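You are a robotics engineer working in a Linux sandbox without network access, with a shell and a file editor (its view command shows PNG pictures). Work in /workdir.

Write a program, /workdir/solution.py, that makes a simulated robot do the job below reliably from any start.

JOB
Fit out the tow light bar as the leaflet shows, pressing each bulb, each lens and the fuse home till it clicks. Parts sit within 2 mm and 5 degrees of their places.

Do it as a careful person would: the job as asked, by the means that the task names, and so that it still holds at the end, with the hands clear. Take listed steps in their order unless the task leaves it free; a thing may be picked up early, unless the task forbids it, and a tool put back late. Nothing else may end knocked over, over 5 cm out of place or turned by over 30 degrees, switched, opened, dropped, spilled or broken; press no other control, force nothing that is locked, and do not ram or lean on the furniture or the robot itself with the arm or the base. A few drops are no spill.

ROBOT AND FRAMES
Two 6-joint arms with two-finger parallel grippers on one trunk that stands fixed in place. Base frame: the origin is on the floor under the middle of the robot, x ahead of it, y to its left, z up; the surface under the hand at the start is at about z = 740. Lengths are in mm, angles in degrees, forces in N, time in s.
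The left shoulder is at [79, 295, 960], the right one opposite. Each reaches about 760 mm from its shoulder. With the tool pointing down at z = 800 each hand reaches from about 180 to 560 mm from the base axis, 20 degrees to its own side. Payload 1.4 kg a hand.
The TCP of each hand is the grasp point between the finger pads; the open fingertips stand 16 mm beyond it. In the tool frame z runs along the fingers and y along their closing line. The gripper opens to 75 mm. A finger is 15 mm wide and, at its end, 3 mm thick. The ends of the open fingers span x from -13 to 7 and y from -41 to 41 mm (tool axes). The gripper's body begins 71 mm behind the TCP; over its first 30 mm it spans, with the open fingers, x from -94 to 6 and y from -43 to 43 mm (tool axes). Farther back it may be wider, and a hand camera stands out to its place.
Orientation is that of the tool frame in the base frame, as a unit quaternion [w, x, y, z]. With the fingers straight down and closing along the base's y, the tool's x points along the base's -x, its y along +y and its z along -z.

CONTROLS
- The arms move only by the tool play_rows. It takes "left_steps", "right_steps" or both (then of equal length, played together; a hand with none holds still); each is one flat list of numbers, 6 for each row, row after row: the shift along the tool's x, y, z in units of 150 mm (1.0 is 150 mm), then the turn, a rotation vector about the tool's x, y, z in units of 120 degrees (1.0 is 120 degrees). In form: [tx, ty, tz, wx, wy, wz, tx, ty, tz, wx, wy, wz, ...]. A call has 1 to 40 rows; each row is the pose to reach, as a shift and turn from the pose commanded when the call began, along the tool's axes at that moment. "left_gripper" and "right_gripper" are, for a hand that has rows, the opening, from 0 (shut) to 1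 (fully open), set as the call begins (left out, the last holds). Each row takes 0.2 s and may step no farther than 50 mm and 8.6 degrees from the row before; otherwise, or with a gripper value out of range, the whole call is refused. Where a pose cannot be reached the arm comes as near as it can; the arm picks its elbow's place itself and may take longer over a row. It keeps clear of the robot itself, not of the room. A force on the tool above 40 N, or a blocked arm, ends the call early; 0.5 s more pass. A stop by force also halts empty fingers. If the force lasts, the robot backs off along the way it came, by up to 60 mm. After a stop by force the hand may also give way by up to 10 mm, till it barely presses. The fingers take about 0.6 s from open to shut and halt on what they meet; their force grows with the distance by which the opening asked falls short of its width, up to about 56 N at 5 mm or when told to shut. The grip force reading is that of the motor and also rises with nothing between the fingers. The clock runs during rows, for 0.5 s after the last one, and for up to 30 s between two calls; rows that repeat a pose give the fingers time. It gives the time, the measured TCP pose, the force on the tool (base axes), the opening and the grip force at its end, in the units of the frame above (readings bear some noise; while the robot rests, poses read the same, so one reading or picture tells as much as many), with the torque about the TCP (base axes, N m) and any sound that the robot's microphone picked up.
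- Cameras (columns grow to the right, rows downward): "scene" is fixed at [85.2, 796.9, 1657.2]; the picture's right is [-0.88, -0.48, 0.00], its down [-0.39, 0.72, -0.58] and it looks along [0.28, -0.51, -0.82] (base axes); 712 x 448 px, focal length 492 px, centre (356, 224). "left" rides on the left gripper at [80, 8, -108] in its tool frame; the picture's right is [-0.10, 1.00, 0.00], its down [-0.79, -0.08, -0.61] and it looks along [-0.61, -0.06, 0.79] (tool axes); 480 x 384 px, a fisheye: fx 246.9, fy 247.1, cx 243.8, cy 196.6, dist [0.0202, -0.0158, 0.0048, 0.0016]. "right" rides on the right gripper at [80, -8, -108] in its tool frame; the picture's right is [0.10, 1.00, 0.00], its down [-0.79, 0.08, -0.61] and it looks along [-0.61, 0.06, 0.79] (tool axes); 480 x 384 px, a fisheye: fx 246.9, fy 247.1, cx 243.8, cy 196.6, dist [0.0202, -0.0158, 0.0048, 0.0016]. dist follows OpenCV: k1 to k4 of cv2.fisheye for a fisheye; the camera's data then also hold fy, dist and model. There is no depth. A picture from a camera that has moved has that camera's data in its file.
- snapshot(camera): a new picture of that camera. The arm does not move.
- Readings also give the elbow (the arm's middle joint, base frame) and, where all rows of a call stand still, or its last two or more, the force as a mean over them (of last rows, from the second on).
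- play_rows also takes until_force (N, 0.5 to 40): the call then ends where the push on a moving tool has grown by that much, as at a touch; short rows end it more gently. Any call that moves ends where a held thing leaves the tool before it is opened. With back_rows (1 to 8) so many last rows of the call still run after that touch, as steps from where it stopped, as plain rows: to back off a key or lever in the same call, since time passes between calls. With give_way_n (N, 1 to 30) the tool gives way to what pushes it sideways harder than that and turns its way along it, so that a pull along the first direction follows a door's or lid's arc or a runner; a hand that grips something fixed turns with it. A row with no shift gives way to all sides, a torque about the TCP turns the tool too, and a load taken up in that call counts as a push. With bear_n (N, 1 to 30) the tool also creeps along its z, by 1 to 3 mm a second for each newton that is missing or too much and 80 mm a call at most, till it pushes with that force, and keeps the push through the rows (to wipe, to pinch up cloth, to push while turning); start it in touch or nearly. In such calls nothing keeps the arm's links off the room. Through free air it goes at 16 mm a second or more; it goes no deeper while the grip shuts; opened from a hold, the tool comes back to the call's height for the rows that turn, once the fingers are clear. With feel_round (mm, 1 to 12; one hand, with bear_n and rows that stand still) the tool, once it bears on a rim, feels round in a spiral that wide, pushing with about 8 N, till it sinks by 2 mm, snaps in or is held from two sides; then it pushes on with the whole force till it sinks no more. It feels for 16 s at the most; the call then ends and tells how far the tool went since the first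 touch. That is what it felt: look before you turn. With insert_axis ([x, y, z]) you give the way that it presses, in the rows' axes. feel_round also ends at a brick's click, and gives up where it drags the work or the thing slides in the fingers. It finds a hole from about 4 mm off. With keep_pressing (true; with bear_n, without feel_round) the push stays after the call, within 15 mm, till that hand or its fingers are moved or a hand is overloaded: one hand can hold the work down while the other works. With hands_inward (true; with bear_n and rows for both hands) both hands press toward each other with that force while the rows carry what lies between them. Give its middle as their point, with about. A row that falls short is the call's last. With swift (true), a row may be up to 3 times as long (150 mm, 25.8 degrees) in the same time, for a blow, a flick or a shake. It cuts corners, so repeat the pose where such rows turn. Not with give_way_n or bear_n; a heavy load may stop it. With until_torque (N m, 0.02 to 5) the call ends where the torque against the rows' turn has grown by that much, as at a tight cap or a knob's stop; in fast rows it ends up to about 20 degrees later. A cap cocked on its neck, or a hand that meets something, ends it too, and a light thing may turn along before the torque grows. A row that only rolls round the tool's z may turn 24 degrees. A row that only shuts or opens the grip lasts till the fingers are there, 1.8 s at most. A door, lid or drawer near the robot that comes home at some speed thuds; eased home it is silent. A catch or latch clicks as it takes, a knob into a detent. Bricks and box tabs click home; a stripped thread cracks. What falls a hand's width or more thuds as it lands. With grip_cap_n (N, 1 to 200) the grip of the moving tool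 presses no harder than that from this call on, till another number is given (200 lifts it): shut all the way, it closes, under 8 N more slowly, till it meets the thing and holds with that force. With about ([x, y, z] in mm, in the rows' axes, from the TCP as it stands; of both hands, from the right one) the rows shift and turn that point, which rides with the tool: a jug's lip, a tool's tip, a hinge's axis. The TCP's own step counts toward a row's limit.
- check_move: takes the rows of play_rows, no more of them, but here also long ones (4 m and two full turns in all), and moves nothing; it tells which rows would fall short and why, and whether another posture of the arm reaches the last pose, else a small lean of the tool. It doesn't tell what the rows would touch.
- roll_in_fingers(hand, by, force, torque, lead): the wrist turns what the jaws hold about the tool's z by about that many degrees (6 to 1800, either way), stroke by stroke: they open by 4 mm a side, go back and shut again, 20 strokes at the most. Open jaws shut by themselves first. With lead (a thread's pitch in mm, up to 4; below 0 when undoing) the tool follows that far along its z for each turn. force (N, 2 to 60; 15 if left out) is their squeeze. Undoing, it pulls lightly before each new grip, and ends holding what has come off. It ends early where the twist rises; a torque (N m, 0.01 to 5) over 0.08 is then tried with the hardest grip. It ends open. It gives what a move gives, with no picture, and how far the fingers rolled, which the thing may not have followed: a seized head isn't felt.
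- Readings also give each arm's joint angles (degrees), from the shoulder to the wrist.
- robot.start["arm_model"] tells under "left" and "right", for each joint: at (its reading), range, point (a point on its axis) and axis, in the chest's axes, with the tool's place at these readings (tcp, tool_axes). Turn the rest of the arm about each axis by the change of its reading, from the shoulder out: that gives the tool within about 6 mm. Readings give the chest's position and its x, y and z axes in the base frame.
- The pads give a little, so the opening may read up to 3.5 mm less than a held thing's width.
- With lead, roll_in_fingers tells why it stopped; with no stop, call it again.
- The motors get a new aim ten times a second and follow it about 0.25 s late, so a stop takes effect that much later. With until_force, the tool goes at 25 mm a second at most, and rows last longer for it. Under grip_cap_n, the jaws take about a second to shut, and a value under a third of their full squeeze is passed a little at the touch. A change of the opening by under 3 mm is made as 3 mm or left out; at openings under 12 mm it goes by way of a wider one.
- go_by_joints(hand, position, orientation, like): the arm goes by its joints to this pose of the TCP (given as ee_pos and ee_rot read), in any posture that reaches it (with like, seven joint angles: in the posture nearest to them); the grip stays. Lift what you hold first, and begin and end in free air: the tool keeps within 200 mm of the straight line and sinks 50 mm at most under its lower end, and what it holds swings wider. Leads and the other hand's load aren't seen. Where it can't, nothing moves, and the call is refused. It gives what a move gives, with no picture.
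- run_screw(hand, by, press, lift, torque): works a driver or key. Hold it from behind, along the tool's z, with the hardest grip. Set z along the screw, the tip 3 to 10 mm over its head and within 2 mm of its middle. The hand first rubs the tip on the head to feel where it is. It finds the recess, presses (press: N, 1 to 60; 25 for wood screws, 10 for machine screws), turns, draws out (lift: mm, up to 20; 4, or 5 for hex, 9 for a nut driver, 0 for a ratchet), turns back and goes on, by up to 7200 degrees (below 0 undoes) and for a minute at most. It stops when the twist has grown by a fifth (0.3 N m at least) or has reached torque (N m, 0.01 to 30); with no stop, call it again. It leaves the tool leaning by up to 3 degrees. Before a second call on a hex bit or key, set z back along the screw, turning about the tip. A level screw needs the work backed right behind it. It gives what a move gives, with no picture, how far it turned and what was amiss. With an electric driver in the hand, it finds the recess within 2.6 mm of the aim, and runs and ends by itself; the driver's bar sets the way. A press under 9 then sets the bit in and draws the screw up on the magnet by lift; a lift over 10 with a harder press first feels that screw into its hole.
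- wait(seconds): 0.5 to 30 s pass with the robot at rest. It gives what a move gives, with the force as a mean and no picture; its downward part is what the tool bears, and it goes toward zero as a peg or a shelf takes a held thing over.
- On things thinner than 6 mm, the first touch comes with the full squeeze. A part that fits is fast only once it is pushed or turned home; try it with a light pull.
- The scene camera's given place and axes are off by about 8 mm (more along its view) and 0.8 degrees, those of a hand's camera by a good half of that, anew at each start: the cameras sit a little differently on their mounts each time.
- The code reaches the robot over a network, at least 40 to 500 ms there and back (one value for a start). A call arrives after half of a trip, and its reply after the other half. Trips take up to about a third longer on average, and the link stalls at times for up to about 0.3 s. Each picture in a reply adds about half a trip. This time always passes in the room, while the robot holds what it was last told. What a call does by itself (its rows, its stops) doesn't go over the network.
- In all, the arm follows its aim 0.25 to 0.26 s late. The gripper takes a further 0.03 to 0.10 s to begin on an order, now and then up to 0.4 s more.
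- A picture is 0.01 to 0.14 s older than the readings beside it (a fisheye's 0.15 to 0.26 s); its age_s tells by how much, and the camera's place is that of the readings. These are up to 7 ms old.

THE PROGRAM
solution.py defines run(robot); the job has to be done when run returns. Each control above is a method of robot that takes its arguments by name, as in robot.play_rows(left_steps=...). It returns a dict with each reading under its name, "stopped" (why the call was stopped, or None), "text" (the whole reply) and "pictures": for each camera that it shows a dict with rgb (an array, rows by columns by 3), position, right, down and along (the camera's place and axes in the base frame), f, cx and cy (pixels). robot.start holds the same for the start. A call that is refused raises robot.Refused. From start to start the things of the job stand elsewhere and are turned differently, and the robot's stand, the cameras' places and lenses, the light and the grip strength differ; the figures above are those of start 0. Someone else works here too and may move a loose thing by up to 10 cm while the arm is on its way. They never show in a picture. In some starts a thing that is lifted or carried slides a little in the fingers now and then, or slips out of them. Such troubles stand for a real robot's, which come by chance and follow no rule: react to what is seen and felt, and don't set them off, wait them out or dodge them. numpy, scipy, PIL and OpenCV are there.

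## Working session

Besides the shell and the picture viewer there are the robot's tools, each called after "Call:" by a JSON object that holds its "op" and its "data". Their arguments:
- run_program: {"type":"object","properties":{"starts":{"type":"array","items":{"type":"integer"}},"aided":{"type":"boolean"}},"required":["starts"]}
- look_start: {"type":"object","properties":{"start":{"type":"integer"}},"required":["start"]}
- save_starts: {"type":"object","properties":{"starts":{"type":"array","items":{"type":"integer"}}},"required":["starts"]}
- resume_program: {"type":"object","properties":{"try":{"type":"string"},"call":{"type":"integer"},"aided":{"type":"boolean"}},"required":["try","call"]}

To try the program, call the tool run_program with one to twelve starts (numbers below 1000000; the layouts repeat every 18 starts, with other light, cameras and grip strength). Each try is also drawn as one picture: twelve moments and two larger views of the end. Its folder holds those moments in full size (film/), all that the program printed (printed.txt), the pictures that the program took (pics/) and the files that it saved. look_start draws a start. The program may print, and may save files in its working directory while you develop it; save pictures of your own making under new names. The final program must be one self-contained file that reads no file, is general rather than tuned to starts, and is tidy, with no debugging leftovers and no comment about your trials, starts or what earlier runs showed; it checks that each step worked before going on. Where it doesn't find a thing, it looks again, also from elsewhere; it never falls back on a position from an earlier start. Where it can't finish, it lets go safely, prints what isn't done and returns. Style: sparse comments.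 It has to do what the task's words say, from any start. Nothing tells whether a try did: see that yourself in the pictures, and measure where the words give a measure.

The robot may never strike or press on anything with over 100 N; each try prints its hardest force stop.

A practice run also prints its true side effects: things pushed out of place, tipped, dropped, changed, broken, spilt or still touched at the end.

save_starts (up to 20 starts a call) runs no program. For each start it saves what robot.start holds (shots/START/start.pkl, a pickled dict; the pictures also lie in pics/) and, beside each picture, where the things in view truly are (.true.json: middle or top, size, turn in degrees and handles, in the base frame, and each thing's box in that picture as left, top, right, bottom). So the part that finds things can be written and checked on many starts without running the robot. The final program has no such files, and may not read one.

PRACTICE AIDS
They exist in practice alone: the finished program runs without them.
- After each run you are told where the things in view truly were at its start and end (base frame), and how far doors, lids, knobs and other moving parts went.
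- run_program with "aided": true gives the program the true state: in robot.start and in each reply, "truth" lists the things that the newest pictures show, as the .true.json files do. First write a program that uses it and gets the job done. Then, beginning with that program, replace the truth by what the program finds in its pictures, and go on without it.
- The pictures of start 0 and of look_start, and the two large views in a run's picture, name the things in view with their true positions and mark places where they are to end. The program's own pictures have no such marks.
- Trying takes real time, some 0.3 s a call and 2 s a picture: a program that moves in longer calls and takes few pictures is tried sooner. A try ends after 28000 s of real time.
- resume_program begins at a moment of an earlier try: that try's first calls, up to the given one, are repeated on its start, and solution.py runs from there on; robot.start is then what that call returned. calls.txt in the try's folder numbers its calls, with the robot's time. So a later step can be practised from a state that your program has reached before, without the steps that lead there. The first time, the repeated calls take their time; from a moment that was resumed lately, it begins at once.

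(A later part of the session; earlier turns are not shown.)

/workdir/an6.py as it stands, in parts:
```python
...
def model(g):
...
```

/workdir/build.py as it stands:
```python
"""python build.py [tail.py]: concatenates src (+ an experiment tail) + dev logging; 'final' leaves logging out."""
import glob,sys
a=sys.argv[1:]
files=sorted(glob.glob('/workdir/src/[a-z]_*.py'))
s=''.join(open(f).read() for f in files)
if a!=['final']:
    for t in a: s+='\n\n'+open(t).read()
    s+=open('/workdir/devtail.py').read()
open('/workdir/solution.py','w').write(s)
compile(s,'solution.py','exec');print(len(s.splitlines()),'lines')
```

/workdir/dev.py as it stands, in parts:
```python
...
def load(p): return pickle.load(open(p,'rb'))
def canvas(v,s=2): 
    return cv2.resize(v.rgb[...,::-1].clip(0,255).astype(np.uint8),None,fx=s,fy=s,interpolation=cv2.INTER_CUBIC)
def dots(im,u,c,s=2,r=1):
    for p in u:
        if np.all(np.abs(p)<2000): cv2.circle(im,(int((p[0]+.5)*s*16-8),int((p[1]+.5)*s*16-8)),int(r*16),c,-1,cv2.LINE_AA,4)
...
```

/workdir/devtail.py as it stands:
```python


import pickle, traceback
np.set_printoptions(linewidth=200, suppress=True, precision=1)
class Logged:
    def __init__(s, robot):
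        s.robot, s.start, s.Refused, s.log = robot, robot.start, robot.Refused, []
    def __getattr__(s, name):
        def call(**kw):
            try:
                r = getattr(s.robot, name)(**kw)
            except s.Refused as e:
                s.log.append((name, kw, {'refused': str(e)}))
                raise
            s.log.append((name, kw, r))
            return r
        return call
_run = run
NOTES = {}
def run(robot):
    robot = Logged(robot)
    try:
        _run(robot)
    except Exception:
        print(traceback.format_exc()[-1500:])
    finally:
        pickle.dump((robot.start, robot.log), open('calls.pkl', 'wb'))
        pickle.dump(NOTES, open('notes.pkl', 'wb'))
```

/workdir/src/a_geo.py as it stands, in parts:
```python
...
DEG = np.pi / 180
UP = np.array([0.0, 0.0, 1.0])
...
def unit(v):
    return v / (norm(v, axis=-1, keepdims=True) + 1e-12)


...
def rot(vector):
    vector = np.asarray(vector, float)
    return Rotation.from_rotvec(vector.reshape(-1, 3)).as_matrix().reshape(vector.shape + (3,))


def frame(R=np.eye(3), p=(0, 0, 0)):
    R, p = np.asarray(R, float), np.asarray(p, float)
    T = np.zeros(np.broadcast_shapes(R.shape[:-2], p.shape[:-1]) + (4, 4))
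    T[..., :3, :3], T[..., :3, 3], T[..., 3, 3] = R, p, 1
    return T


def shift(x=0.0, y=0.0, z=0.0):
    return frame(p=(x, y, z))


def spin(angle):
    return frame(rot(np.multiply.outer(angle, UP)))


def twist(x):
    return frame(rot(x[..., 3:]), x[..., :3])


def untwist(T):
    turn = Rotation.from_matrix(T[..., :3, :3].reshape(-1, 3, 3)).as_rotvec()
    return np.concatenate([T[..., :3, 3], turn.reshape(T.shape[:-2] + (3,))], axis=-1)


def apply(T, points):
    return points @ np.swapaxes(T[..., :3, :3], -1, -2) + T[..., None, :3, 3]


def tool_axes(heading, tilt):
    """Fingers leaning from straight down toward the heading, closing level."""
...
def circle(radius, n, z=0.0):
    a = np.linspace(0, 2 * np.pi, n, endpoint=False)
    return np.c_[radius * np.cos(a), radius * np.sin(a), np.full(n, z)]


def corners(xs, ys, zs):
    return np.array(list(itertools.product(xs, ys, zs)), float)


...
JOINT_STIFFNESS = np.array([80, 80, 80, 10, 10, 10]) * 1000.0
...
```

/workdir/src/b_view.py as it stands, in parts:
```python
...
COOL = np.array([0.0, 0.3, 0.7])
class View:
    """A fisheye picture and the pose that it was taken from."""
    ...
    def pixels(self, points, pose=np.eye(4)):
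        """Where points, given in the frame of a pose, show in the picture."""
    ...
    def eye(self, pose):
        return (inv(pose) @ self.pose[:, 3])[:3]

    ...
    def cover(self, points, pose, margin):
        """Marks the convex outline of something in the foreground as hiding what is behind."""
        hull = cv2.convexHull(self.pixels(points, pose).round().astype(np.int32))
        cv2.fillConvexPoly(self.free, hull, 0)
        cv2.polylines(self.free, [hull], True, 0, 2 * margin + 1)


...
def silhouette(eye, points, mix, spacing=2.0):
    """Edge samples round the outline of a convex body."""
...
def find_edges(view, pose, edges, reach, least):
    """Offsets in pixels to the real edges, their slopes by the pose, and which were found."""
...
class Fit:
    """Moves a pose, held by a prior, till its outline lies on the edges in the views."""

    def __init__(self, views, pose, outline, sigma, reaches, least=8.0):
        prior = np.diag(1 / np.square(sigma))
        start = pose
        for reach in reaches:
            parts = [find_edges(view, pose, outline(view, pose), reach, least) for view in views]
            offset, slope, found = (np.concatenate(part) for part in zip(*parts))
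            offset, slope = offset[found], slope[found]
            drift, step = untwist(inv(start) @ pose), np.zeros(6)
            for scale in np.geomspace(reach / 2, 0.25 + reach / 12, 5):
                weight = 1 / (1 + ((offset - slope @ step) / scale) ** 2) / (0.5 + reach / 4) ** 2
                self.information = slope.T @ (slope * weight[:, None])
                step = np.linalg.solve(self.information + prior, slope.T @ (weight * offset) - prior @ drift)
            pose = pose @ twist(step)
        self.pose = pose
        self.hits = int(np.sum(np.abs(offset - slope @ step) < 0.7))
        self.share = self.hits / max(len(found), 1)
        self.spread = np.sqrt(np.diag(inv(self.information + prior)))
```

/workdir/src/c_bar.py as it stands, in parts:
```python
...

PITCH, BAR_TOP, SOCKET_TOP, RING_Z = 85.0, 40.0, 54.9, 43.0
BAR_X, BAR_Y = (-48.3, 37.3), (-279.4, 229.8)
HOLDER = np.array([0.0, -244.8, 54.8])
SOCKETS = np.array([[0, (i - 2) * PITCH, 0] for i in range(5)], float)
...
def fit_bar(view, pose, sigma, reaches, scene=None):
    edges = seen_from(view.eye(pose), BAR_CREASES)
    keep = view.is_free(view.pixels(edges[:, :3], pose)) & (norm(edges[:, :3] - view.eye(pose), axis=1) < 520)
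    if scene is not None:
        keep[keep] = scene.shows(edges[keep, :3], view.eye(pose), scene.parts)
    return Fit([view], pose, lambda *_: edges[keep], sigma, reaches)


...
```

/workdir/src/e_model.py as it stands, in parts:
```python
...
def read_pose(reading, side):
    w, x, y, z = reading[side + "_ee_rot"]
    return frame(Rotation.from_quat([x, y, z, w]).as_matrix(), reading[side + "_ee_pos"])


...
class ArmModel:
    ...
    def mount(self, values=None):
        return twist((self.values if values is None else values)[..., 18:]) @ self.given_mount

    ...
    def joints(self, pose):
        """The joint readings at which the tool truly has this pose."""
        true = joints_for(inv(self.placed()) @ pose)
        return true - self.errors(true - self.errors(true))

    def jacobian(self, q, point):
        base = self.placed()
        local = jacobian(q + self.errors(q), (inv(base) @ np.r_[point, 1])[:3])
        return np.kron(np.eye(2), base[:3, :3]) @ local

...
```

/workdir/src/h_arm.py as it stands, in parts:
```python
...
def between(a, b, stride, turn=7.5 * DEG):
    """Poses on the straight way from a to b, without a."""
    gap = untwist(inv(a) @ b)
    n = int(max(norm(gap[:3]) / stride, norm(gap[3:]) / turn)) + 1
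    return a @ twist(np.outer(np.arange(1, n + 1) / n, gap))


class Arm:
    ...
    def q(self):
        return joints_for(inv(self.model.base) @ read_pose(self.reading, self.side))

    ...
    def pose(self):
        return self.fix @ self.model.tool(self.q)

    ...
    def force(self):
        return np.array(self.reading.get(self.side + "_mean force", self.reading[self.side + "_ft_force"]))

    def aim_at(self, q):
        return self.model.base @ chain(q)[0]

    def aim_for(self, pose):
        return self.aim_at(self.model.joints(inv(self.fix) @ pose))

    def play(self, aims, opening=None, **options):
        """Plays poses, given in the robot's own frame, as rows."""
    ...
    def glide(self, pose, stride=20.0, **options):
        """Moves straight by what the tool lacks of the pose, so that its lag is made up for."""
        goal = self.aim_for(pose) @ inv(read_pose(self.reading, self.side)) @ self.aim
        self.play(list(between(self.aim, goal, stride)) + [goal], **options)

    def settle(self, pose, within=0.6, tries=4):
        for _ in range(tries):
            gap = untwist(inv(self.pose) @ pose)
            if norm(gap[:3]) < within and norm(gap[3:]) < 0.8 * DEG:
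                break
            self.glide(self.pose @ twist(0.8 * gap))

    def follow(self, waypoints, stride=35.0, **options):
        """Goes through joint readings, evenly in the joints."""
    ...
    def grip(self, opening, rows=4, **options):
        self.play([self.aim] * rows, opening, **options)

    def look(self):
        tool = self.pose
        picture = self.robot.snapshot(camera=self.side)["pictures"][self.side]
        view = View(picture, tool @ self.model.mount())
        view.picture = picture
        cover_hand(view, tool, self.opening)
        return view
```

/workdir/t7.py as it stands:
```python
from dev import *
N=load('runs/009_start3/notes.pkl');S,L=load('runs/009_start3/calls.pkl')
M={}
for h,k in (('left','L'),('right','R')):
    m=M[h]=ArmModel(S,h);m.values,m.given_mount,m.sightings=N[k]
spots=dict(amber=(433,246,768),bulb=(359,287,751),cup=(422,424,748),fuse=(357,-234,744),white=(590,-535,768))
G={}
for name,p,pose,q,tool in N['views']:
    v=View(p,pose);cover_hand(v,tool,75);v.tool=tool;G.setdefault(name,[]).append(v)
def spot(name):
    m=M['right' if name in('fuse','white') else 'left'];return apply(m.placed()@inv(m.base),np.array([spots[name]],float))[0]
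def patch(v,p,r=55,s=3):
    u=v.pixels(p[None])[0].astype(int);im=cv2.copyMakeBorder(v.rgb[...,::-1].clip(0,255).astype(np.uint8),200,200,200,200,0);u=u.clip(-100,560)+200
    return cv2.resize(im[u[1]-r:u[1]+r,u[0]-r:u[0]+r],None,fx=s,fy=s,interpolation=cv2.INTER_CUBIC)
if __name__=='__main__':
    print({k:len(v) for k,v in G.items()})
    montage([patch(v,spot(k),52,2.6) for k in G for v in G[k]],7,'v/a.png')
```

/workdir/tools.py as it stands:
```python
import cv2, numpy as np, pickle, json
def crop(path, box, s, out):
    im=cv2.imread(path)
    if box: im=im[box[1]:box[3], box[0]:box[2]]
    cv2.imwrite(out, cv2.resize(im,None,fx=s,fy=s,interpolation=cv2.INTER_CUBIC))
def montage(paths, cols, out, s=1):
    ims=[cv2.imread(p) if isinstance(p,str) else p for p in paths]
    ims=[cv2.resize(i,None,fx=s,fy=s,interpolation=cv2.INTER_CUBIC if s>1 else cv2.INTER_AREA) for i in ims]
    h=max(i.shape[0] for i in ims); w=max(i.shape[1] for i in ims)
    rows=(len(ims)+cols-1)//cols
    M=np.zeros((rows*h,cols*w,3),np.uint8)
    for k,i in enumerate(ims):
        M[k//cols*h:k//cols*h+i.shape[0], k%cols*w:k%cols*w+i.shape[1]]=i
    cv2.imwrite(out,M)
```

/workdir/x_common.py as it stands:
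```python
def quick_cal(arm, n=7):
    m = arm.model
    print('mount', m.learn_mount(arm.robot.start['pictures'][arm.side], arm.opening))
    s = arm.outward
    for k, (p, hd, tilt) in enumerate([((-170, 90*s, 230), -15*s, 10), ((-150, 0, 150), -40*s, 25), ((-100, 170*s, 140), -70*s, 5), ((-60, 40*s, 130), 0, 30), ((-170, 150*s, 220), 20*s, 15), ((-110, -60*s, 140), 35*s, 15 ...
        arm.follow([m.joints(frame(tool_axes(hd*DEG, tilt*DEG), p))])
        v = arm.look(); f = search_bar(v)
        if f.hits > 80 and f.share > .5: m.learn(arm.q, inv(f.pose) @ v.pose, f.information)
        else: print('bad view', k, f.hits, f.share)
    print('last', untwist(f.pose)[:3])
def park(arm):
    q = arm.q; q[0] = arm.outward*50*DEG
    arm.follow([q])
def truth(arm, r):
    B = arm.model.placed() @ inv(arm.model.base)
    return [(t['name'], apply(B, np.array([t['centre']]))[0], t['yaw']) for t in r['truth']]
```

View /workdir/v/a.png

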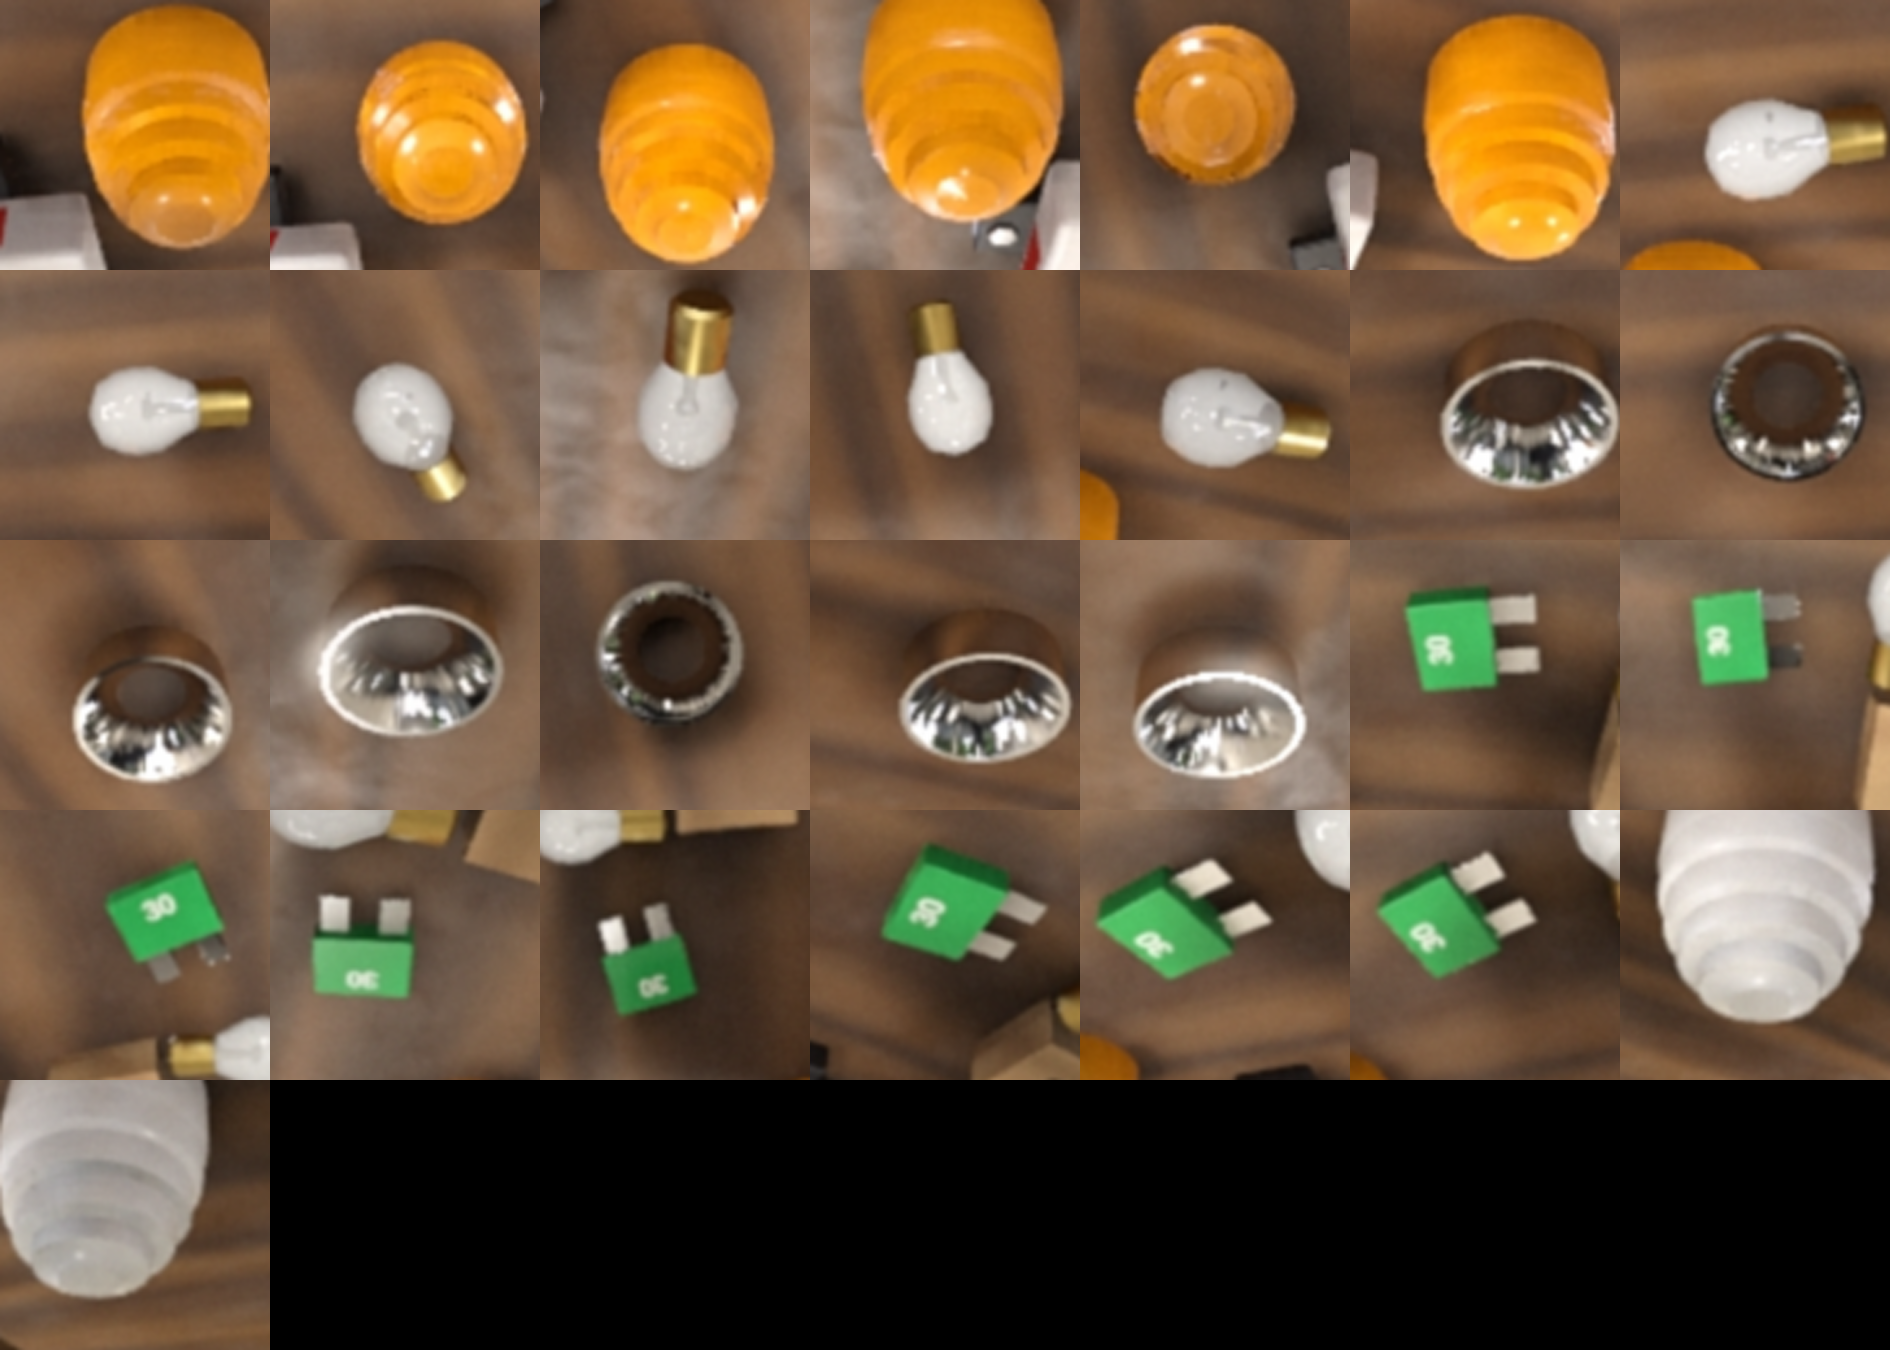

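```bash
cd /workdir; cat > t8.py <<'EOF'
from t7 import *
def lathe(pr,n=48): return np.vstack([circle(r,n,z) for r,z in pr])
def fitshape(V,T,P,shapes,free,sig,reaches=(10,6,4,3,2,2,1.5,1.5,1.5)):
    keys=free;n=len(keys);D=[np.eye(4) for v in V];T0=T;cs=np.array([.7,.7,.7,.003,.003,.003])
    for it,reach in enumerate(reaches):
        m=n+6+6*len(V);H=np.zeros((m,m));b=np.zeros(m);E=[]
        for i,v in enumerate(V):
            X=T@D[i];eye=v.eye(X);S0=shapes(P)
            for k,(pts,mix,keep) in enumerate(S0):
                e=silhouette(eye,pts,mix,1.5);e=e[keep(e[:,:3])];off,sl,ok=find_edges(v,X,e,reach,8)
                sup=lambda q:(sl[:,:3]@q.T).max(1)
                Jp=np.array([(sup(shapes({**P,kk:P[kk]+.1})[k][0])-sup(pts))/.1 for kk in keys]).T
                J=np.c_[Jp,sl,sl][ok];off=off[ok];wt=1/(1+(off/(reach/3))**2)/.25;ix=np.r_[:n+6,n+6+6*i:n+12+6*i]
                H[np.ix_(ix,ix)]+=J.T@(J*wt[:,None]);b[ix]+=J.T@(wt*off);E.append(off)
            ix=np.r_[n+6+6*i:n+12+6*i];H[ix,ix]+=1/cs**2;b[ix]-=untwist(D[i])/cs**2
        H[range(n),range(n)]+=1e3 if it<2 else 1;ix=np.r_[n:n+6];H[ix,ix]+=1/np.square(sig);b[ix]-=untwist(inv(T0)@T)/np.square(sig)
        x=np.linalg.solve(H,b);P={**P,**{k:P[k]+x[i] for i,k in enumerate(keys)}};T=T@twist(x[n:n+6])
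        D=[d@twist(x[n+6+6*i:n+12+6*i]) for i,d in enumerate(D)]
    print({k:round(float(x),1) for k,x in P.items()},T[:3,3],'axis',T[:3,2],'res',np.median(np.abs(np.concatenate(E))).round(2),'views',np.array([untwist(d)[:3] for d in D]).std(0))
    ims=[]
    for v,d in zip(V,D):
        im=canvas(v,3)
        for pts,mix,keep in shapes(P):
            e=silhouette(v.eye(T@d),pts,mix,1.5);dots(im,v.pixels(e[keep(e[:,:3]),:3],T@d),(255,0,255),3)
        u=(v.pixels(np.vstack([s[0] for s in shapes(P)]).mean(0)[None],T)[0]*3).astype(int)+300;im=cv2.copyMakeBorder(im,300,300,300,300,0);ims.append(im[u[1]-135:u[1]+135,u[0]-135:u[0]+135])
    return P,T,ims
def best(V,guesses,shapes,P,sig):
    def out(v,T):
        return np.vstack([e[k(e[:,:3])] for p,m,k in shapes(P) for e in [silhouette(v.eye(T),p,m)]])
    return max((Fit(V,g,out,sig,(10,6,4,3,2)) for g in guesses),key=lambda f:f.hits).pose
al=lambda p:np.ones(len(p),bool)
off=[shift(x,y) for x in (-12,0,12) for y in (-12,0,12)]
if __name__=='__main__':
  ims=[]
  P=dict(r0=25.,r1=25.5,z1=24.,r2=24.,z2=33.,r3=20.,z3=42.,r4=14.,z4=51.,r5=7.,z5=57.)
  for name,mix in (('amber',(-.5,0,.5)),('white',-COOL)):
    sh=lambda P:[(lathe([(P['r0'],0)]+[(P[f'r{i}'],P[f'z{i}']) for i in range(1,6)]),mix,al)]
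    sig=[20,20,1,.01,.01,1e-3];T=best(G[name],[o@shift(*spot(name)[:2]) for o in off],sh,P,sig)
    P,T,im=fitshape(G[name],T,P,sh,list(P),sig);ims+=im[:4]
  ims.append(ims[-1]*0)
  P=dict(rb=6.3,rb1=6.3,zb=14.,r0=7.,r1=11.,r2=12.3,r3=12.5,r4=11.,r5=8.,r6=3.,z6=46.)
  sh=lambda P:[(lathe([(P['r0'],P['zb'])]+[(P[f'r{i}'],z) for i,z in ((1,23),(2,29),(3,34),(4,39),(5,43),(6,P['z6']))]),-COOL,lambda p:p[:,2]>P['zb']+1),(lathe([(P['rb'],0),(P['rb1'],P['zb'])]),(0,-1,1),lambda p:p[:,2]<P['zb']-1)]
  sig=[20,20,20,.5,.05,1e-3]
  T=best(G['bulb'],[o@shift(*spot('bulb')[:2],10)@spin(a)@frame(rot([0,79*DEG,0]))@shift(z=-23) for o in off for a in np.arange(8)*45*DEG],sh,P,sig)
  P,T,im=fitshape(G['bulb'],T,P,sh,list(P),sig);ims+=im+[im[0]*0];print(apply(T,np.array([[0,0,33.]])))
  P=dict(r=21.5,z=17.)
  sh=lambda P:[(lathe([(P['r'],P['z'])]),-COOL,al)];sig=[20,20,.01,.01,.01,1e-3]
  V=[G['cup'][i] for i in (0,2,3,5,6)];T=best(V,[o@shift(*spot('cup')[:2]) for o in off],sh,P,sig)
  P,T,im=fitshape(V,T,P,sh,list(P),sig);ims+=im+[im[0]*0]*2
  P=dict(w=14.5,t=4.5,h=22.,b=12.,b0=3.,b1=11.,bt=.5)
  sh=lambda P:[(corners((-P['t'],P['t']),(-P['w'],P['w']),(0,P['h'])),(1,-1,0),al)]+[(corners((-P['bt'],P['bt']),(s*P['b0'],s*P['b1']),(0,-P['b'])),-COOL,lambda p:p[:,2]<-3) for s in (1,-1)]
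  sig=[1,20,20,.5,.01,.01]
  T=best(G['fuse'],[o@shift(*spot('fuse')[:2],4.5)@spin(a)@frame(rot([0,90*DEG,0]))@shift(z=-5) for o in off for a in np.arange(12)*30*DEG],sh,P,sig)
  P,T,im=fitshape(G['fuse'],T,P,sh,list(P),sig);ims+=im[:7]
  montage(ims,7,'v/a.png',.9)
EOF
python t8.py
```

```text
{'r0': 25.7, 'r1': 25.5, 'z1': 22.6, 'r2': 24.1, 'z2': 31.5, 'r3': 20.6, 'z3': 42.2, 'r4': 15.1, 'z4': 50.9, 'r5': 8.3, 'z5': 55.9} [-77.57 262.08   0.23] axis [0. 0. 1.] res 0.1 views [0.87 0.36 0.21]
{'r0': 26.3, 'r1': 26.4, 'z1': 20.2, 'r2': 24.4, 'z2': 32.4, 'r3': 20.0, 'z3': 44.4, 'r4': 14.0, 'z4': 53.2, 'r5': 9.5, 'z5': 55.8} [  83.11 -521.71    1.06] axis [-0.  0.  1.] res 0.1 views [0.02 0.91 0.38]
{'rb': 6.1, 'rb1': 7.0, 'zb': 14.0, 'r0': 5.4, 'r1': 10.9, 'r2': 12.6, 'r3': 12.2, 'r4': 10.8, 'r5': 8.0, 'r6': 1.2, 'z6': 45.2} [-150.9   324.92    8.54] axis [-0.03 -0.99  0.15] res 0.11 views [0.22 0.6  0.29]
[[-152.03  292.33   13.61]]
{'r': 21.9, 'z': 18.5} [-88.31 439.74  -0.02] axis [-0.   -0.01  1.  ] res 0.09 views [0.31 0.51 0.33]
{'w': 14.4, 't': 3.9, 'h': 21.4, 'b': 12.6, 'b0': 4.4, 'b1': 12.5, 'bt': 0.2} [-154.82 -215.17    5.8 ] axis [ 0.19 -0.98 -0.  ] res 0.1 views [0.16 0.57 0.46]
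```

View /workdir/v/a.png

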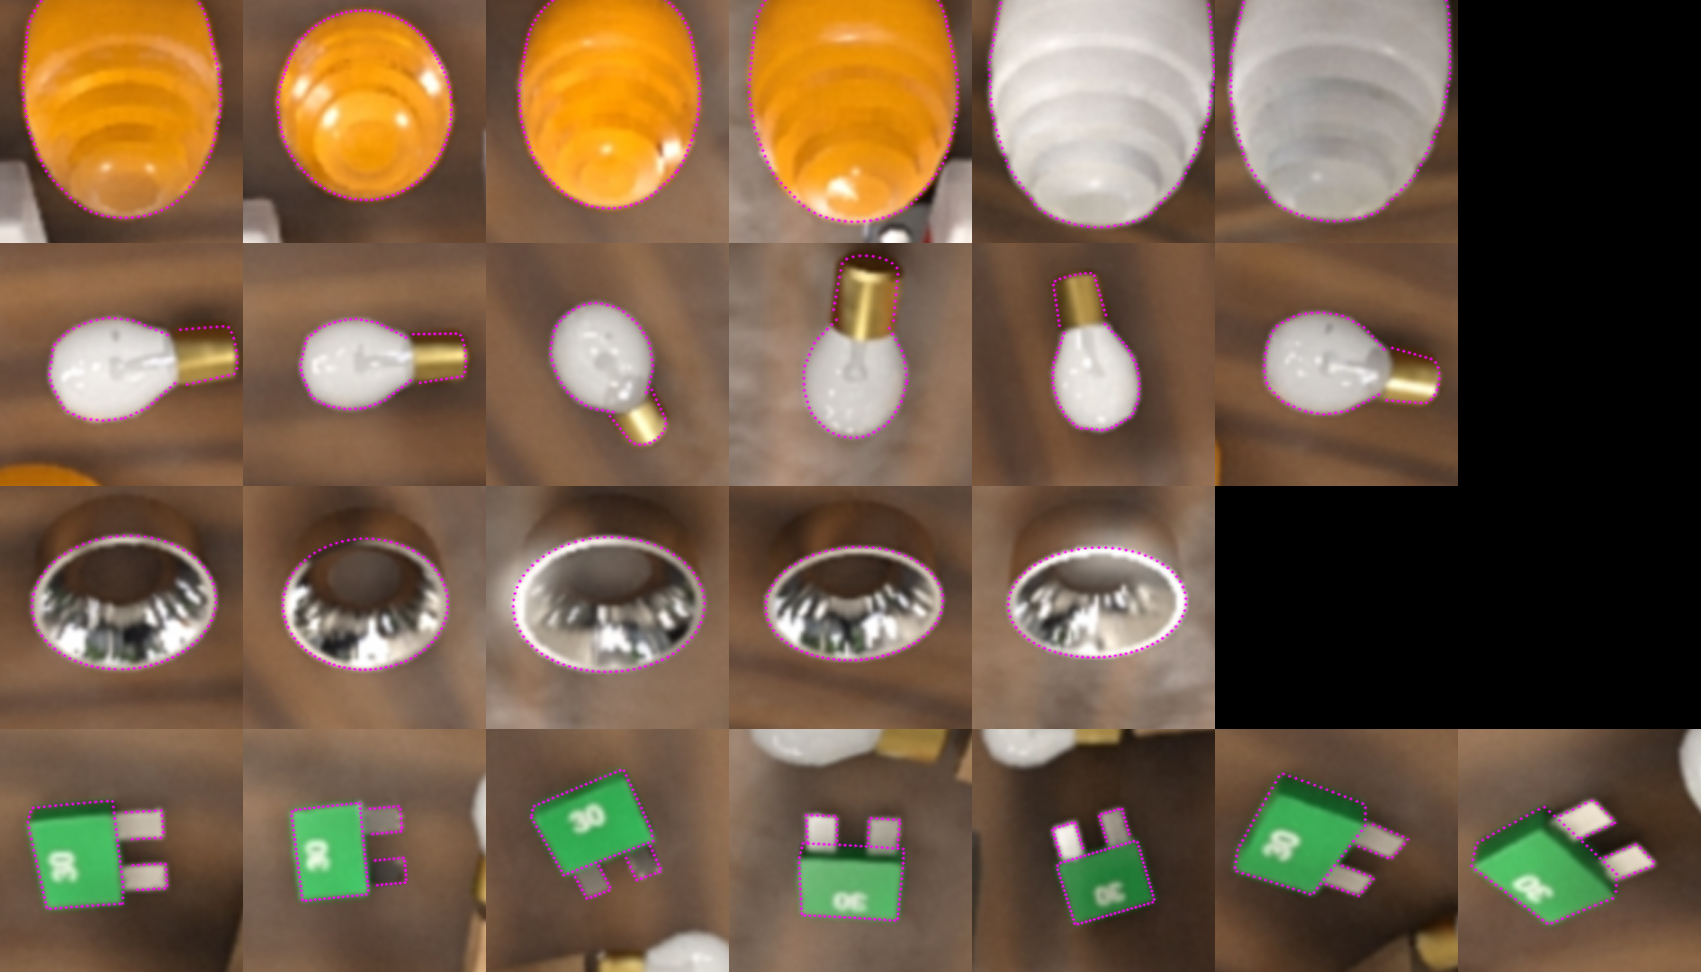

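```bash
cd /workdir; python - <<'EOF'
s=open('src/c_bar.py').read()
s=s.replace("85.0, 40.0, 54.9, 43.0","85.0, 38.9, 53.8, 41.9").replace("-244.8, 54.8","-244.8, 53.7").replace("33.2","32.1").replace("18.5","17.4")
open('src/c_bar.py','w').write(s)
s=open('src/b_view.py').read()
s=s.replace("""        prior = np.diag(1 / np.square(sigma))
        start = pose
""","""        start, axes = pose, np.kron(np.eye(2), pose[:3, :3])
        prior = axes.T @ np.diag(1 / np.square(sigma)) @ axes
""")
s=s.replace('''    """Moves a pose, held by a prior, till its outline lies on the edges in the views."""''','''    """Moves a pose till its outline lies on the edges in the views; sigma is its freedom along the outer axes."""''')
s=s.replace("self.spread = np.sqrt(np.diag(inv(self.information + prior)))","self.spread = np.sqrt(np.diag(axes @ inv(self.information + prior) @ axes.T))")
open('src/b_view.py','w').write(s)
EOF
cat > src/f_parts.py <<'EOF'


# --------------------------------------------------------------- the parts

def lathe(*profile):
    return np.vstack([circle(radius, 40, z) for radius, z in profile])


class Kind:
    """A kind of part. Its origin is where it is gripped, and its z points up once it is fitted."""

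    def __init__(self, name, pieces, width, foot, rest, lying=0.0):
        self.name, self.pieces, self.width, self.foot, self.lying = name, pieces, width, foot, lying
        self.rest = shift(z=rest) @ frame(rot([0, lying, 0]))
        self.points = np.vstack([piece[0] for piece in pieces])

    def resting(self, x, y, yaw=0.0):
        return shift(x, y) @ spin(yaw) @ self.rest

    def outline(self, eye, spacing=1.5):
        rows = []
        for points, mix, (low, high) in self.pieces:
            edges = silhouette(eye, points, mix, spacing)
            rows.append(edges[(edges[:, 2] > low) & (edges[:, 2] < high)])
        return np.vstack(rows)


WHOLE = (-np.inf, np.inf)
DOME = lathe((25.6, -16), (25.6, 5.7), (24.1, 14.8), (20.5, 25.5), (14.9, 34.3), (8.5, 39.2))
CUP = Kind("cup", [(lathe((21.9, 3)), -COOL, WHOLE)], 43.0, 14.0, 14.0)
WHITE = Kind("white lens", [(DOME, -COOL, WHOLE)], 51.0, 16.0, 16.0)
RED = Kind("red lens", [(DOME, (-0.6, 0.6, 0), WHOLE)], 51.0, 16.0, 16.0)
AMBER = Kind("amber lens", [(DOME, (-0.5, 0, 0.5), WHOLE)], 51.0, 16.0, 16.0)
BULB = Kind("bulb", [(lathe((6, -16.5), (10.9, -7.5), (12.5, -1.5), (12.3, 3.5), (10.8, 8.5), (8, 12.5), (1.5, 14.8)),
                      -COOL, (-15, np.inf)),
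                     (lathe((6.4, -30.5), (6.6, -16.5)), (0, -1, 1), (-np.inf, -17.5))],
            25.0, 30.5, 12.5, 79 * DEG)
FUSE = Kind("fuse", [(corners((-4.1, 4.1), (-14.4, 14.4), (-10.7, 10.7)), (1, -1, 0), WHOLE)]
            + [(corners((-0.3, 0.3), (4.4 * side, 12.5 * side), (-23.3, -10.7)), -COOL, (-np.inf, -13.5))
               for side in (1, -1)],
            29.0, 23.3, 4.4, 90 * DEG)
EOF
cat >> x_common.py <<'EOF'
def find(kind, v, xy, yaws=(0,), span=(-12, 0, 12)):
    out = lambda v, T: kind.outline(v.eye(T))
    sig = [15, 15, 1, .01, .01, .5 if kind.lying else .001]
    f = max((Fit([v], kind.resting(xy[0]+x, xy[1]+y, a), out, sig, (10, 6, 4, 3, 2)) for x in span for y in span for a in yaws), key=lambda f: f.hits)
    return Fit([v], kind.resting(*f.pose[:2, 3], np.arctan2(f.pose[1, 2], f.pose[0, 2]) if kind.lying else 0), out, sig, (3, 2, 1.5, 1.5))
def in_hand(arm, kind, v, held, tag=''):
    tool = v.pose @ inv(arm.model.mount()); w = View(v.picture, arm.model.mount()); w.free = v.free
    f = Fit([w], held, lambda v, T: kind.outline(v.eye(T)), [3, 1, 3, .03, .15, .03], (8, 5, 3, 2, 1.5, 1.5))
    d = untwist(f.pose @ inv(held)); print('  in hand', tag, f.hits, round(f.share, 2), f.pose[:3, 3], 'axis', np.round(f.pose[:3, 2]*57.3, 1), 'moved', f.pose[:3, 3]-held[:3, 3], d[3:]/DEG, f.spread[:3])
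    return f.pose
def pick(arm, kind, xy, heading, tilt, pad, yaws=(0,), cap=None):
    m = arm.model; R = tool_axes(heading*DEG, tilt*DEG)
    T = frame(R, kind.resting(*xy)[:3, 3] - R @ pad)
    arm.follow([m.joints(shift(z=110) @ T), m.joints(shift(z=70) @ T)], opening=75)
    f = find(kind, arm.look(), xy, yaws); P = f.pose; print(kind.name, 'found', f.hits, round(f.share, 2), P[:3, 3], P[:3, 2]*57.3)
    if kind.lying: R = tool_axes(np.arctan2(P[1, 2], P[0, 2]), tilt*DEG)
    T = frame(R, P[:3, 3] - R @ pad)
    arm.glide(shift(z=25) @ T, opening=min(75, kind.width+20)); arm.settle(shift(z=25) @ T)
    arm.glide(T, 8); arm.settle(T); print('  at', untwist(inv(T) @ arm.pose)[:3], arm.force)
    held = inv(arm.pose) @ P
    arm.grip(0, 7, **({} if cap is None else dict(grip_cap_n=cap))); print('  width', arm.opening, arm.reading[arm.side+'_grasp_force'], arm.force)
    arm.glide(shift(z=50) @ T, 10)
    return in_hand(arm, kind, arm.look(), held)
def sounds(arm):
    s = [l for l in arm.sounds.splitlines() if not l.startswith(('left', 'right', 'chest', 't:'))]; arm.sounds = ''
    return s
def push(arm, pose, force, point, rows=3):
    q = arm.model.joints(inv(arm.fix) @ pose)
    lag = inv(arm.aim_at(q))
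    dq = arm.model.jacobian(q, point)[:3].T @ (-UP*force) / JOINT_STIFFNESS
    goal = arm.aim_at(q + dq)
    way = between(arm.aim, goal, 6, 2*DEG)
    arm.play(list(way) + [goal]*2)
def seat(arm, kind, held, xy, ztop, zend, heading, fmax):
    m = arm.model
    def tool_for(z):
        a = held[:3, 2]; x = unit(np.cross([0, 1, 0], a)); H = np.c_[x, np.cross(a, x), a]
        R = spin(heading*DEG)[:3, :3] @ H.T
        foot = apply(held, np.array([[0, 0, -kind.foot]]))[0]
        return frame(R, np.r_[xy, z] - R @ foot)
    foot = lambda: apply(arm.pose @ held, np.array([[0, 0, -kind.foot]]))[0] - np.r_[xy, 0]
    arm.follow([m.joints(shift(z=50) @ arm.pose), m.joints(tool_for(ztop+50)), m.joints(tool_for(ztop+14))])
    arm.settle(tool_for(ztop+10), 1)
    v = arm.look(); held = in_hand(arm, kind, v, held, 'hover'); v.cover(kind.points, arm.pose @ held, 3)
    f = fit_bar(v, np.eye(4), [1.5, 1.5, 1.5, .004, .004, .004], (4, 3, 2, 1.5)); arm.fix = inv(f.pose)
    print('  bar', f.hits, round(f.share, 2), apply(f.pose, np.r_[xy, ztop][None])[0]-np.r_[xy, ztop], f.spread[:3])
    arm.settle(tool_for(ztop+4), .4); print('  foot', foot())
    z = ztop + 4
    while z > zend - 1:
        z -= 2.5; goal = tool_for(z)
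        base = arm.aim_for(goal) @ inv(read_pose(arm.reading, arm.side)) @ arm.aim
        arm.play([base]*3); p = foot(); print('   want', round(z, 1), p, arm.force, sounds(arm))
        if arm.force[2] > 3: break
    arm.look()
    for F in np.arange(4, fmax+.1, 4):
        push(arm, tool_for(foot()[2]), F, np.r_[xy, ztop]); s = sounds(arm)
        print('   push', F, foot(), untwist(inv(tool_for(foot()[2])) @ arm.pose)[3:]/DEG, arm.force, arm.opening, s)
        if s: break
    push(arm, tool_for(foot()[2]), 0, np.r_[xy, ztop]); print('   eased', foot(), arm.force)
    v = arm.look(); h2 = in_hand(arm, kind, v, held, 'end'); print('   part foot', apply(arm.pose @ h2, np.array([[0, 0, -kind.foot]]))[0] - np.r_[xy, 0])
    arm.grip(kind.width+12, 4, grip_cap_n=200); arm.glide(shift(z=60) @ arm.pose, 10); print(sounds(arm)); arm.look()
    arm.glide(shift(z=40) @ arm.pose)
EOF
cat > x2.py <<'EOF'
def run(robot):
    L, R = Arm(robot, 'left'), Arm(robot, 'right')
    park(R); park(L); quick_cal(L)
    held = pick(L, CUP, (-88, 440), 15, 25, np.array([0, 0, 7.]), cap=15)
    seat(L, CUP, held, (0, 170), SOCKET_TOP, BAR_TOP, -15, 4)
    held = pick(L, BULB, (-152, 294), -92, -34, np.array([-1, 0, 5.]), yaws=(-92*DEG,), cap=25)
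    seat(L, BULB, held, (0, 170), SOCKET_TOP, BAR_TOP, -15, 28)
    held = pick(L, AMBER, (-77, 262), -5, 25, np.array([0, 0, 7.]), cap=30)
    seat(L, AMBER, held, (0, 170), 90, BAR_TOP, -15, 28)
EOF
sed -i 's/R = spin(heading\*DEG)\[:3, :3\] @ H.T/R = spin(heading*DEG)[:3, :3] @ H.T/' x_common.py
python build.py x_common.py x2.py
```

```text
739 lines
```

Call:
{"op": "run_program", "data": {"starts": [3], "aided": true}}

```text
start 3: the program ran to its end; ended at 83 s after 53 calls; force stops 1, the hardest at 49 N; side effects: none; picture: runs/010_start3/film.png
truly, at the start (base frame, mm): reflector cup middle [422.0, 424.0, 748.0], turned -14.0 degrees; reflector cup middle [583.0, 368.0, 748.0], turned -35.0 degrees; reflector cup middle [581.0, -160.0, 748.0], turned 175.0 degrees; reflector cup middle [589.0, 199.0, 748.0], turned -44.0 degrees; reflector cup middle [610.0, -367.0, 748.0], turned -135.0 degrees; push-in bulb middle [592.0, 315.0, 751.0], turned 85.0 degrees; amber beehive lens middle [416.0, -314.0, 768.0], turned 61.0 degrees; push-in bulb middle [359.0, 287.0, 751.0], turned 128.0 degrees; red beehive lens middle [200.0, 203.0, 768.0], turned 90.0 degrees; push-in bulb middle [284.0, -14.0, 751.0], turned -179.0 degrees; white beehive lens middle [590.0, -535.0, 768.0], turned 160.0 degrees; push-in bulb middle [346.0, -185.0, 751.0], turned -2.0 degrees; red beehive lens middle [574.0, 32.0, 768.0], turned 65.0 degrees; push-in bulb middle [288.0, -126.0, 751.0], turned -125.0 degrees; amber beehive lens middle [433.0, 246.0, 768.0], turned 137.0 degrees; green fuse middle [357.0, -234.0, 744.0], turned 11.0 degrees
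truly, at the end (base frame, mm): reflector cup middle [510.0, 155.0, 788.0], turned -44.0 degrees; reflector cup middle [583.0, 368.0, 748.0], turned -35.0 degrees; reflector cup middle [581.0, -160.0, 748.0], turned 175.0 degrees; reflector cup middle [589.0, 199.0, 748.0], turned -44.0 degrees; reflector cup middle [610.0, -367.0, 748.0], turned -135.0 degrees; push-in bulb middle [592.0, 315.0, 751.0], turned 85.0 degrees; amber beehive lens middle [416.0, -314.0, 768.0], turned 61.0 degrees; push-in bulb middle [359.0, 287.0, 751.0], turned 128.0 degrees; push-in bulb middle [284.0, -14.0, 751.0], turned -179.0 degrees; white beehive lens middle [590.0, -535.0, 768.0], turned 160.0 degrees; push-in bulb middle [346.0, -185.0, 751.0], turned -2.0 degrees; red beehive lens middle [574.0, 32.0, 768.0], turned 65.0 degrees; push-in bulb middle [288.0, -126.0, 751.0], turned -125.0 degrees; amber beehive lens middle [433.0, 246.0, 768.0], turned 137.0 degrees; green fuse middle [357.0, -234.0, 744.0], turned 11.0 degrees; bulb block middle [393.0, -37.0, 749.0], turned -90.0 degrees
mount True
last [1.  0.5 1.2]
cup found 67 0.83 [-88.9 440.9  13.9] [-0.1  0.  57.3]
  at [-0.3 -0.2  0.3] [ 0.8 -1.   0. ]
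  width 42.6 13.1 [-0.2 -0.1 -0.1]
  in hand  40 0.58 [-1.4  0.   5.5] axis [-23.5   0.  -52.2] moved [-1.7 -0.2 -1.2] [-0.1 -0.8  0. ] [1.3 0.3 1.7]
  in hand hover 27 0.39 [-1.2 -0.2  5.1] axis [-23.2   0.4 -52.4] moved [ 0.1 -0.2 -0.4] [ 0.3 -0.4 -0.2] [1.6 0.6 2.1]
  bar 269 0.61 [-0.3  1.2  0.5] [0.2 0.2 0.1]
  foot [-0.3 -0.4 57.5]
   want 55.3 [-0.1  0.4 55.6] [ 0.2 -0.2 -0.1] []
   want 52.8 [ 0.3  0.7 52.8] [-0.2  0.2  0. ] []
   want 50.3 [-0.2 -0.4 48.7] [ 0.8  0.  -0.1] []
   want 47.8 [ 0.1 -0.2 48.4] [-0.8  0.3 -0.1] []
   want 45.3 [ 0.4 -0.2 47.8] [-0.4  0.1  0.2] []
   want 42.8 [ 0.4  0.1 43.6] [ 0.3 -0.2  0.5] []
   want 40.3 [ 0.3 -0.1 40. ] [ 0.4 -0.1  0. ] []
   want 37.8 [ 0.2  0.4 38.8] [-0.1  0.3  0.2] []
   push 4.0 [-0.2  0.5 38.1] [0.2 0.  0. ] [-0.2 -0.1  2.9] 42.6 []
   eased [ 0.4  0.8 39.2] [-0.5  0.  -0.5]
  in hand end 35 0.51 [-1.1 -0.1  5.2] axis [-23.4   0.4 -52.3] moved [0.1 0.1 0.1] [0.  0.2 0. ] [1.6 0.3 2. ]
   part foot [ 0.4  0.9 39.1]
[]
Traceback (most recent call last):
  File "solution.py", line 734, in run
    _run(robot)
    ~~~~^^^^^^^
  File "solution.py", line 707, in run
    seat(L, CUP, held, (0, 170), SOCKET_TOP, BAR_TOP, -15, 4)
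    ~~~~^^^^^^^^^^^^^^^^^^^^^^^^^^^^^^^^^^^^^^^^^^^^^^^^^^^^^
  File "solution.py", line 700, in seat
    arm.glide(shift(z=40) @ arm.pose)
    ~~~~~~~~~^^^^^^^^^^^^^^^^^^^^^^^^
  File "solution.py", line 589, in glide
    self.play(list(between(self.aim, goal, stride)) + [goal], **options)
    ~~~~~~~~~^^^^^^^^^^^^^^^^^^^^^^^^^^^^^^^^^^^^^^^^^^^^^^^^^^^^^^^^^^^
  File "solution.py", line 584, in play
    raise Trouble(f"{self.side} arm: {self.reading['stopped'] or short[0]}")
<run_path>.Trouble: left arm: stopped in row 2 (left hand): the force on the tool passed its limit at 49 N (the readings are from after the stop); the commanded pose is now the measured one
```

```bash
cd /workdir; python -c "
from dev import *
S,L=load('runs/010_start3/calls.pkl')
for n,kw,r in L[-5:]:
    if n=='play_rows': print(len(kw['left_steps'])//6,r['left_ee_pos'],r['left_joint angles'],r['left_ft_force'],r['left_torque'],np.array(kw['left_steps'][-6:])*[150,150,150,120,120,120])
print(np.array(L[-1][1]['left_steps']).reshape(-1,6)[:6]*[150,150,150,120,120,120])
print(L[-1][2]['text'][:700])
import glob
p=sorted(glob.glob('runs/010_start3/pics/*_left.png'))[-5:];montage([cv2.imread(x)[:330] for x in p],3,'v/a.png',1.2)
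"
```

```text
4 [507.2, 159.5, 800.6] [16.3, 41.0, 0.0, 91.4, 24.4, 87.0, 0.7] [1.0, 0.1, 1.2] [0.11, -0.01, 0.0] [ 0. -0.  0.  0. -0.  0.]
7 [505.5, 158.6, 803.3] [16.5, 41.2, 0.0, 90.1, 26.6, 87.0, 0.8] [6.9, -2.9, -30.6] [-0.19, -0.37, 0.08] [-23.63  -2.73 -54.91   0.     0.01  -0.  ]
3 [507.5, 158.2, 801.0] [16.4, 41.9, 0.0, 89.3, 26.8, 87.0, 0.8] [-0.9, 1.1, 3.0] [-0.25, -0.22, 0.05] [-15.75  -1.82 -36.61   0.     0.    -0.  ]
[[ -7.87  -0.91 -18.3    0.     0.    -0.  ]
 [-15.75  -1.82 -36.61   0.     0.    -0.  ]
 [-15.75  -1.82 -36.61   0.     0.    -0.  ]]
t: 82.2
left_ee_pos: [507.5, 158.2, 801.0]
left_ee_rot: [0.185, 0.139, 0.971, -0.054]
left_ft_force: [-0.9, 1.1, 3.0]
left_torque: [-0.25, -0.22, 0.05]
left_grip_width: 46.5
left_grasp_force: 0.1
left_joint angles: [16.4, 41.9, 0.0, 89.3, 26.8, 87.0, 0.8]
left_elbow: [248.2, 244.0, 1156.0]
right_ee_pos: [261.0, -494.9, 1021.7]
right_ee_rot: [0.009, 0.706, 0.708, 0.001]
right_ft_force: [-0.5, 0.8, -0.2]
right_torque: [0.01, 0.02, 0.01]
right_grip_width: 74.9
right_grasp_force: 0.0
right_joint angles: [-50.0, 8.4, 0.0, 85.9, 84.6, 89.8, 39.8]
right_elbow: [97.9, -345.0, 1221.0]
left joints allow a turn about the tool's z of: [120.0, -120.0]
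chest position: [-0.3, -0.1, 960.0]
chest axes: [[1.0
```

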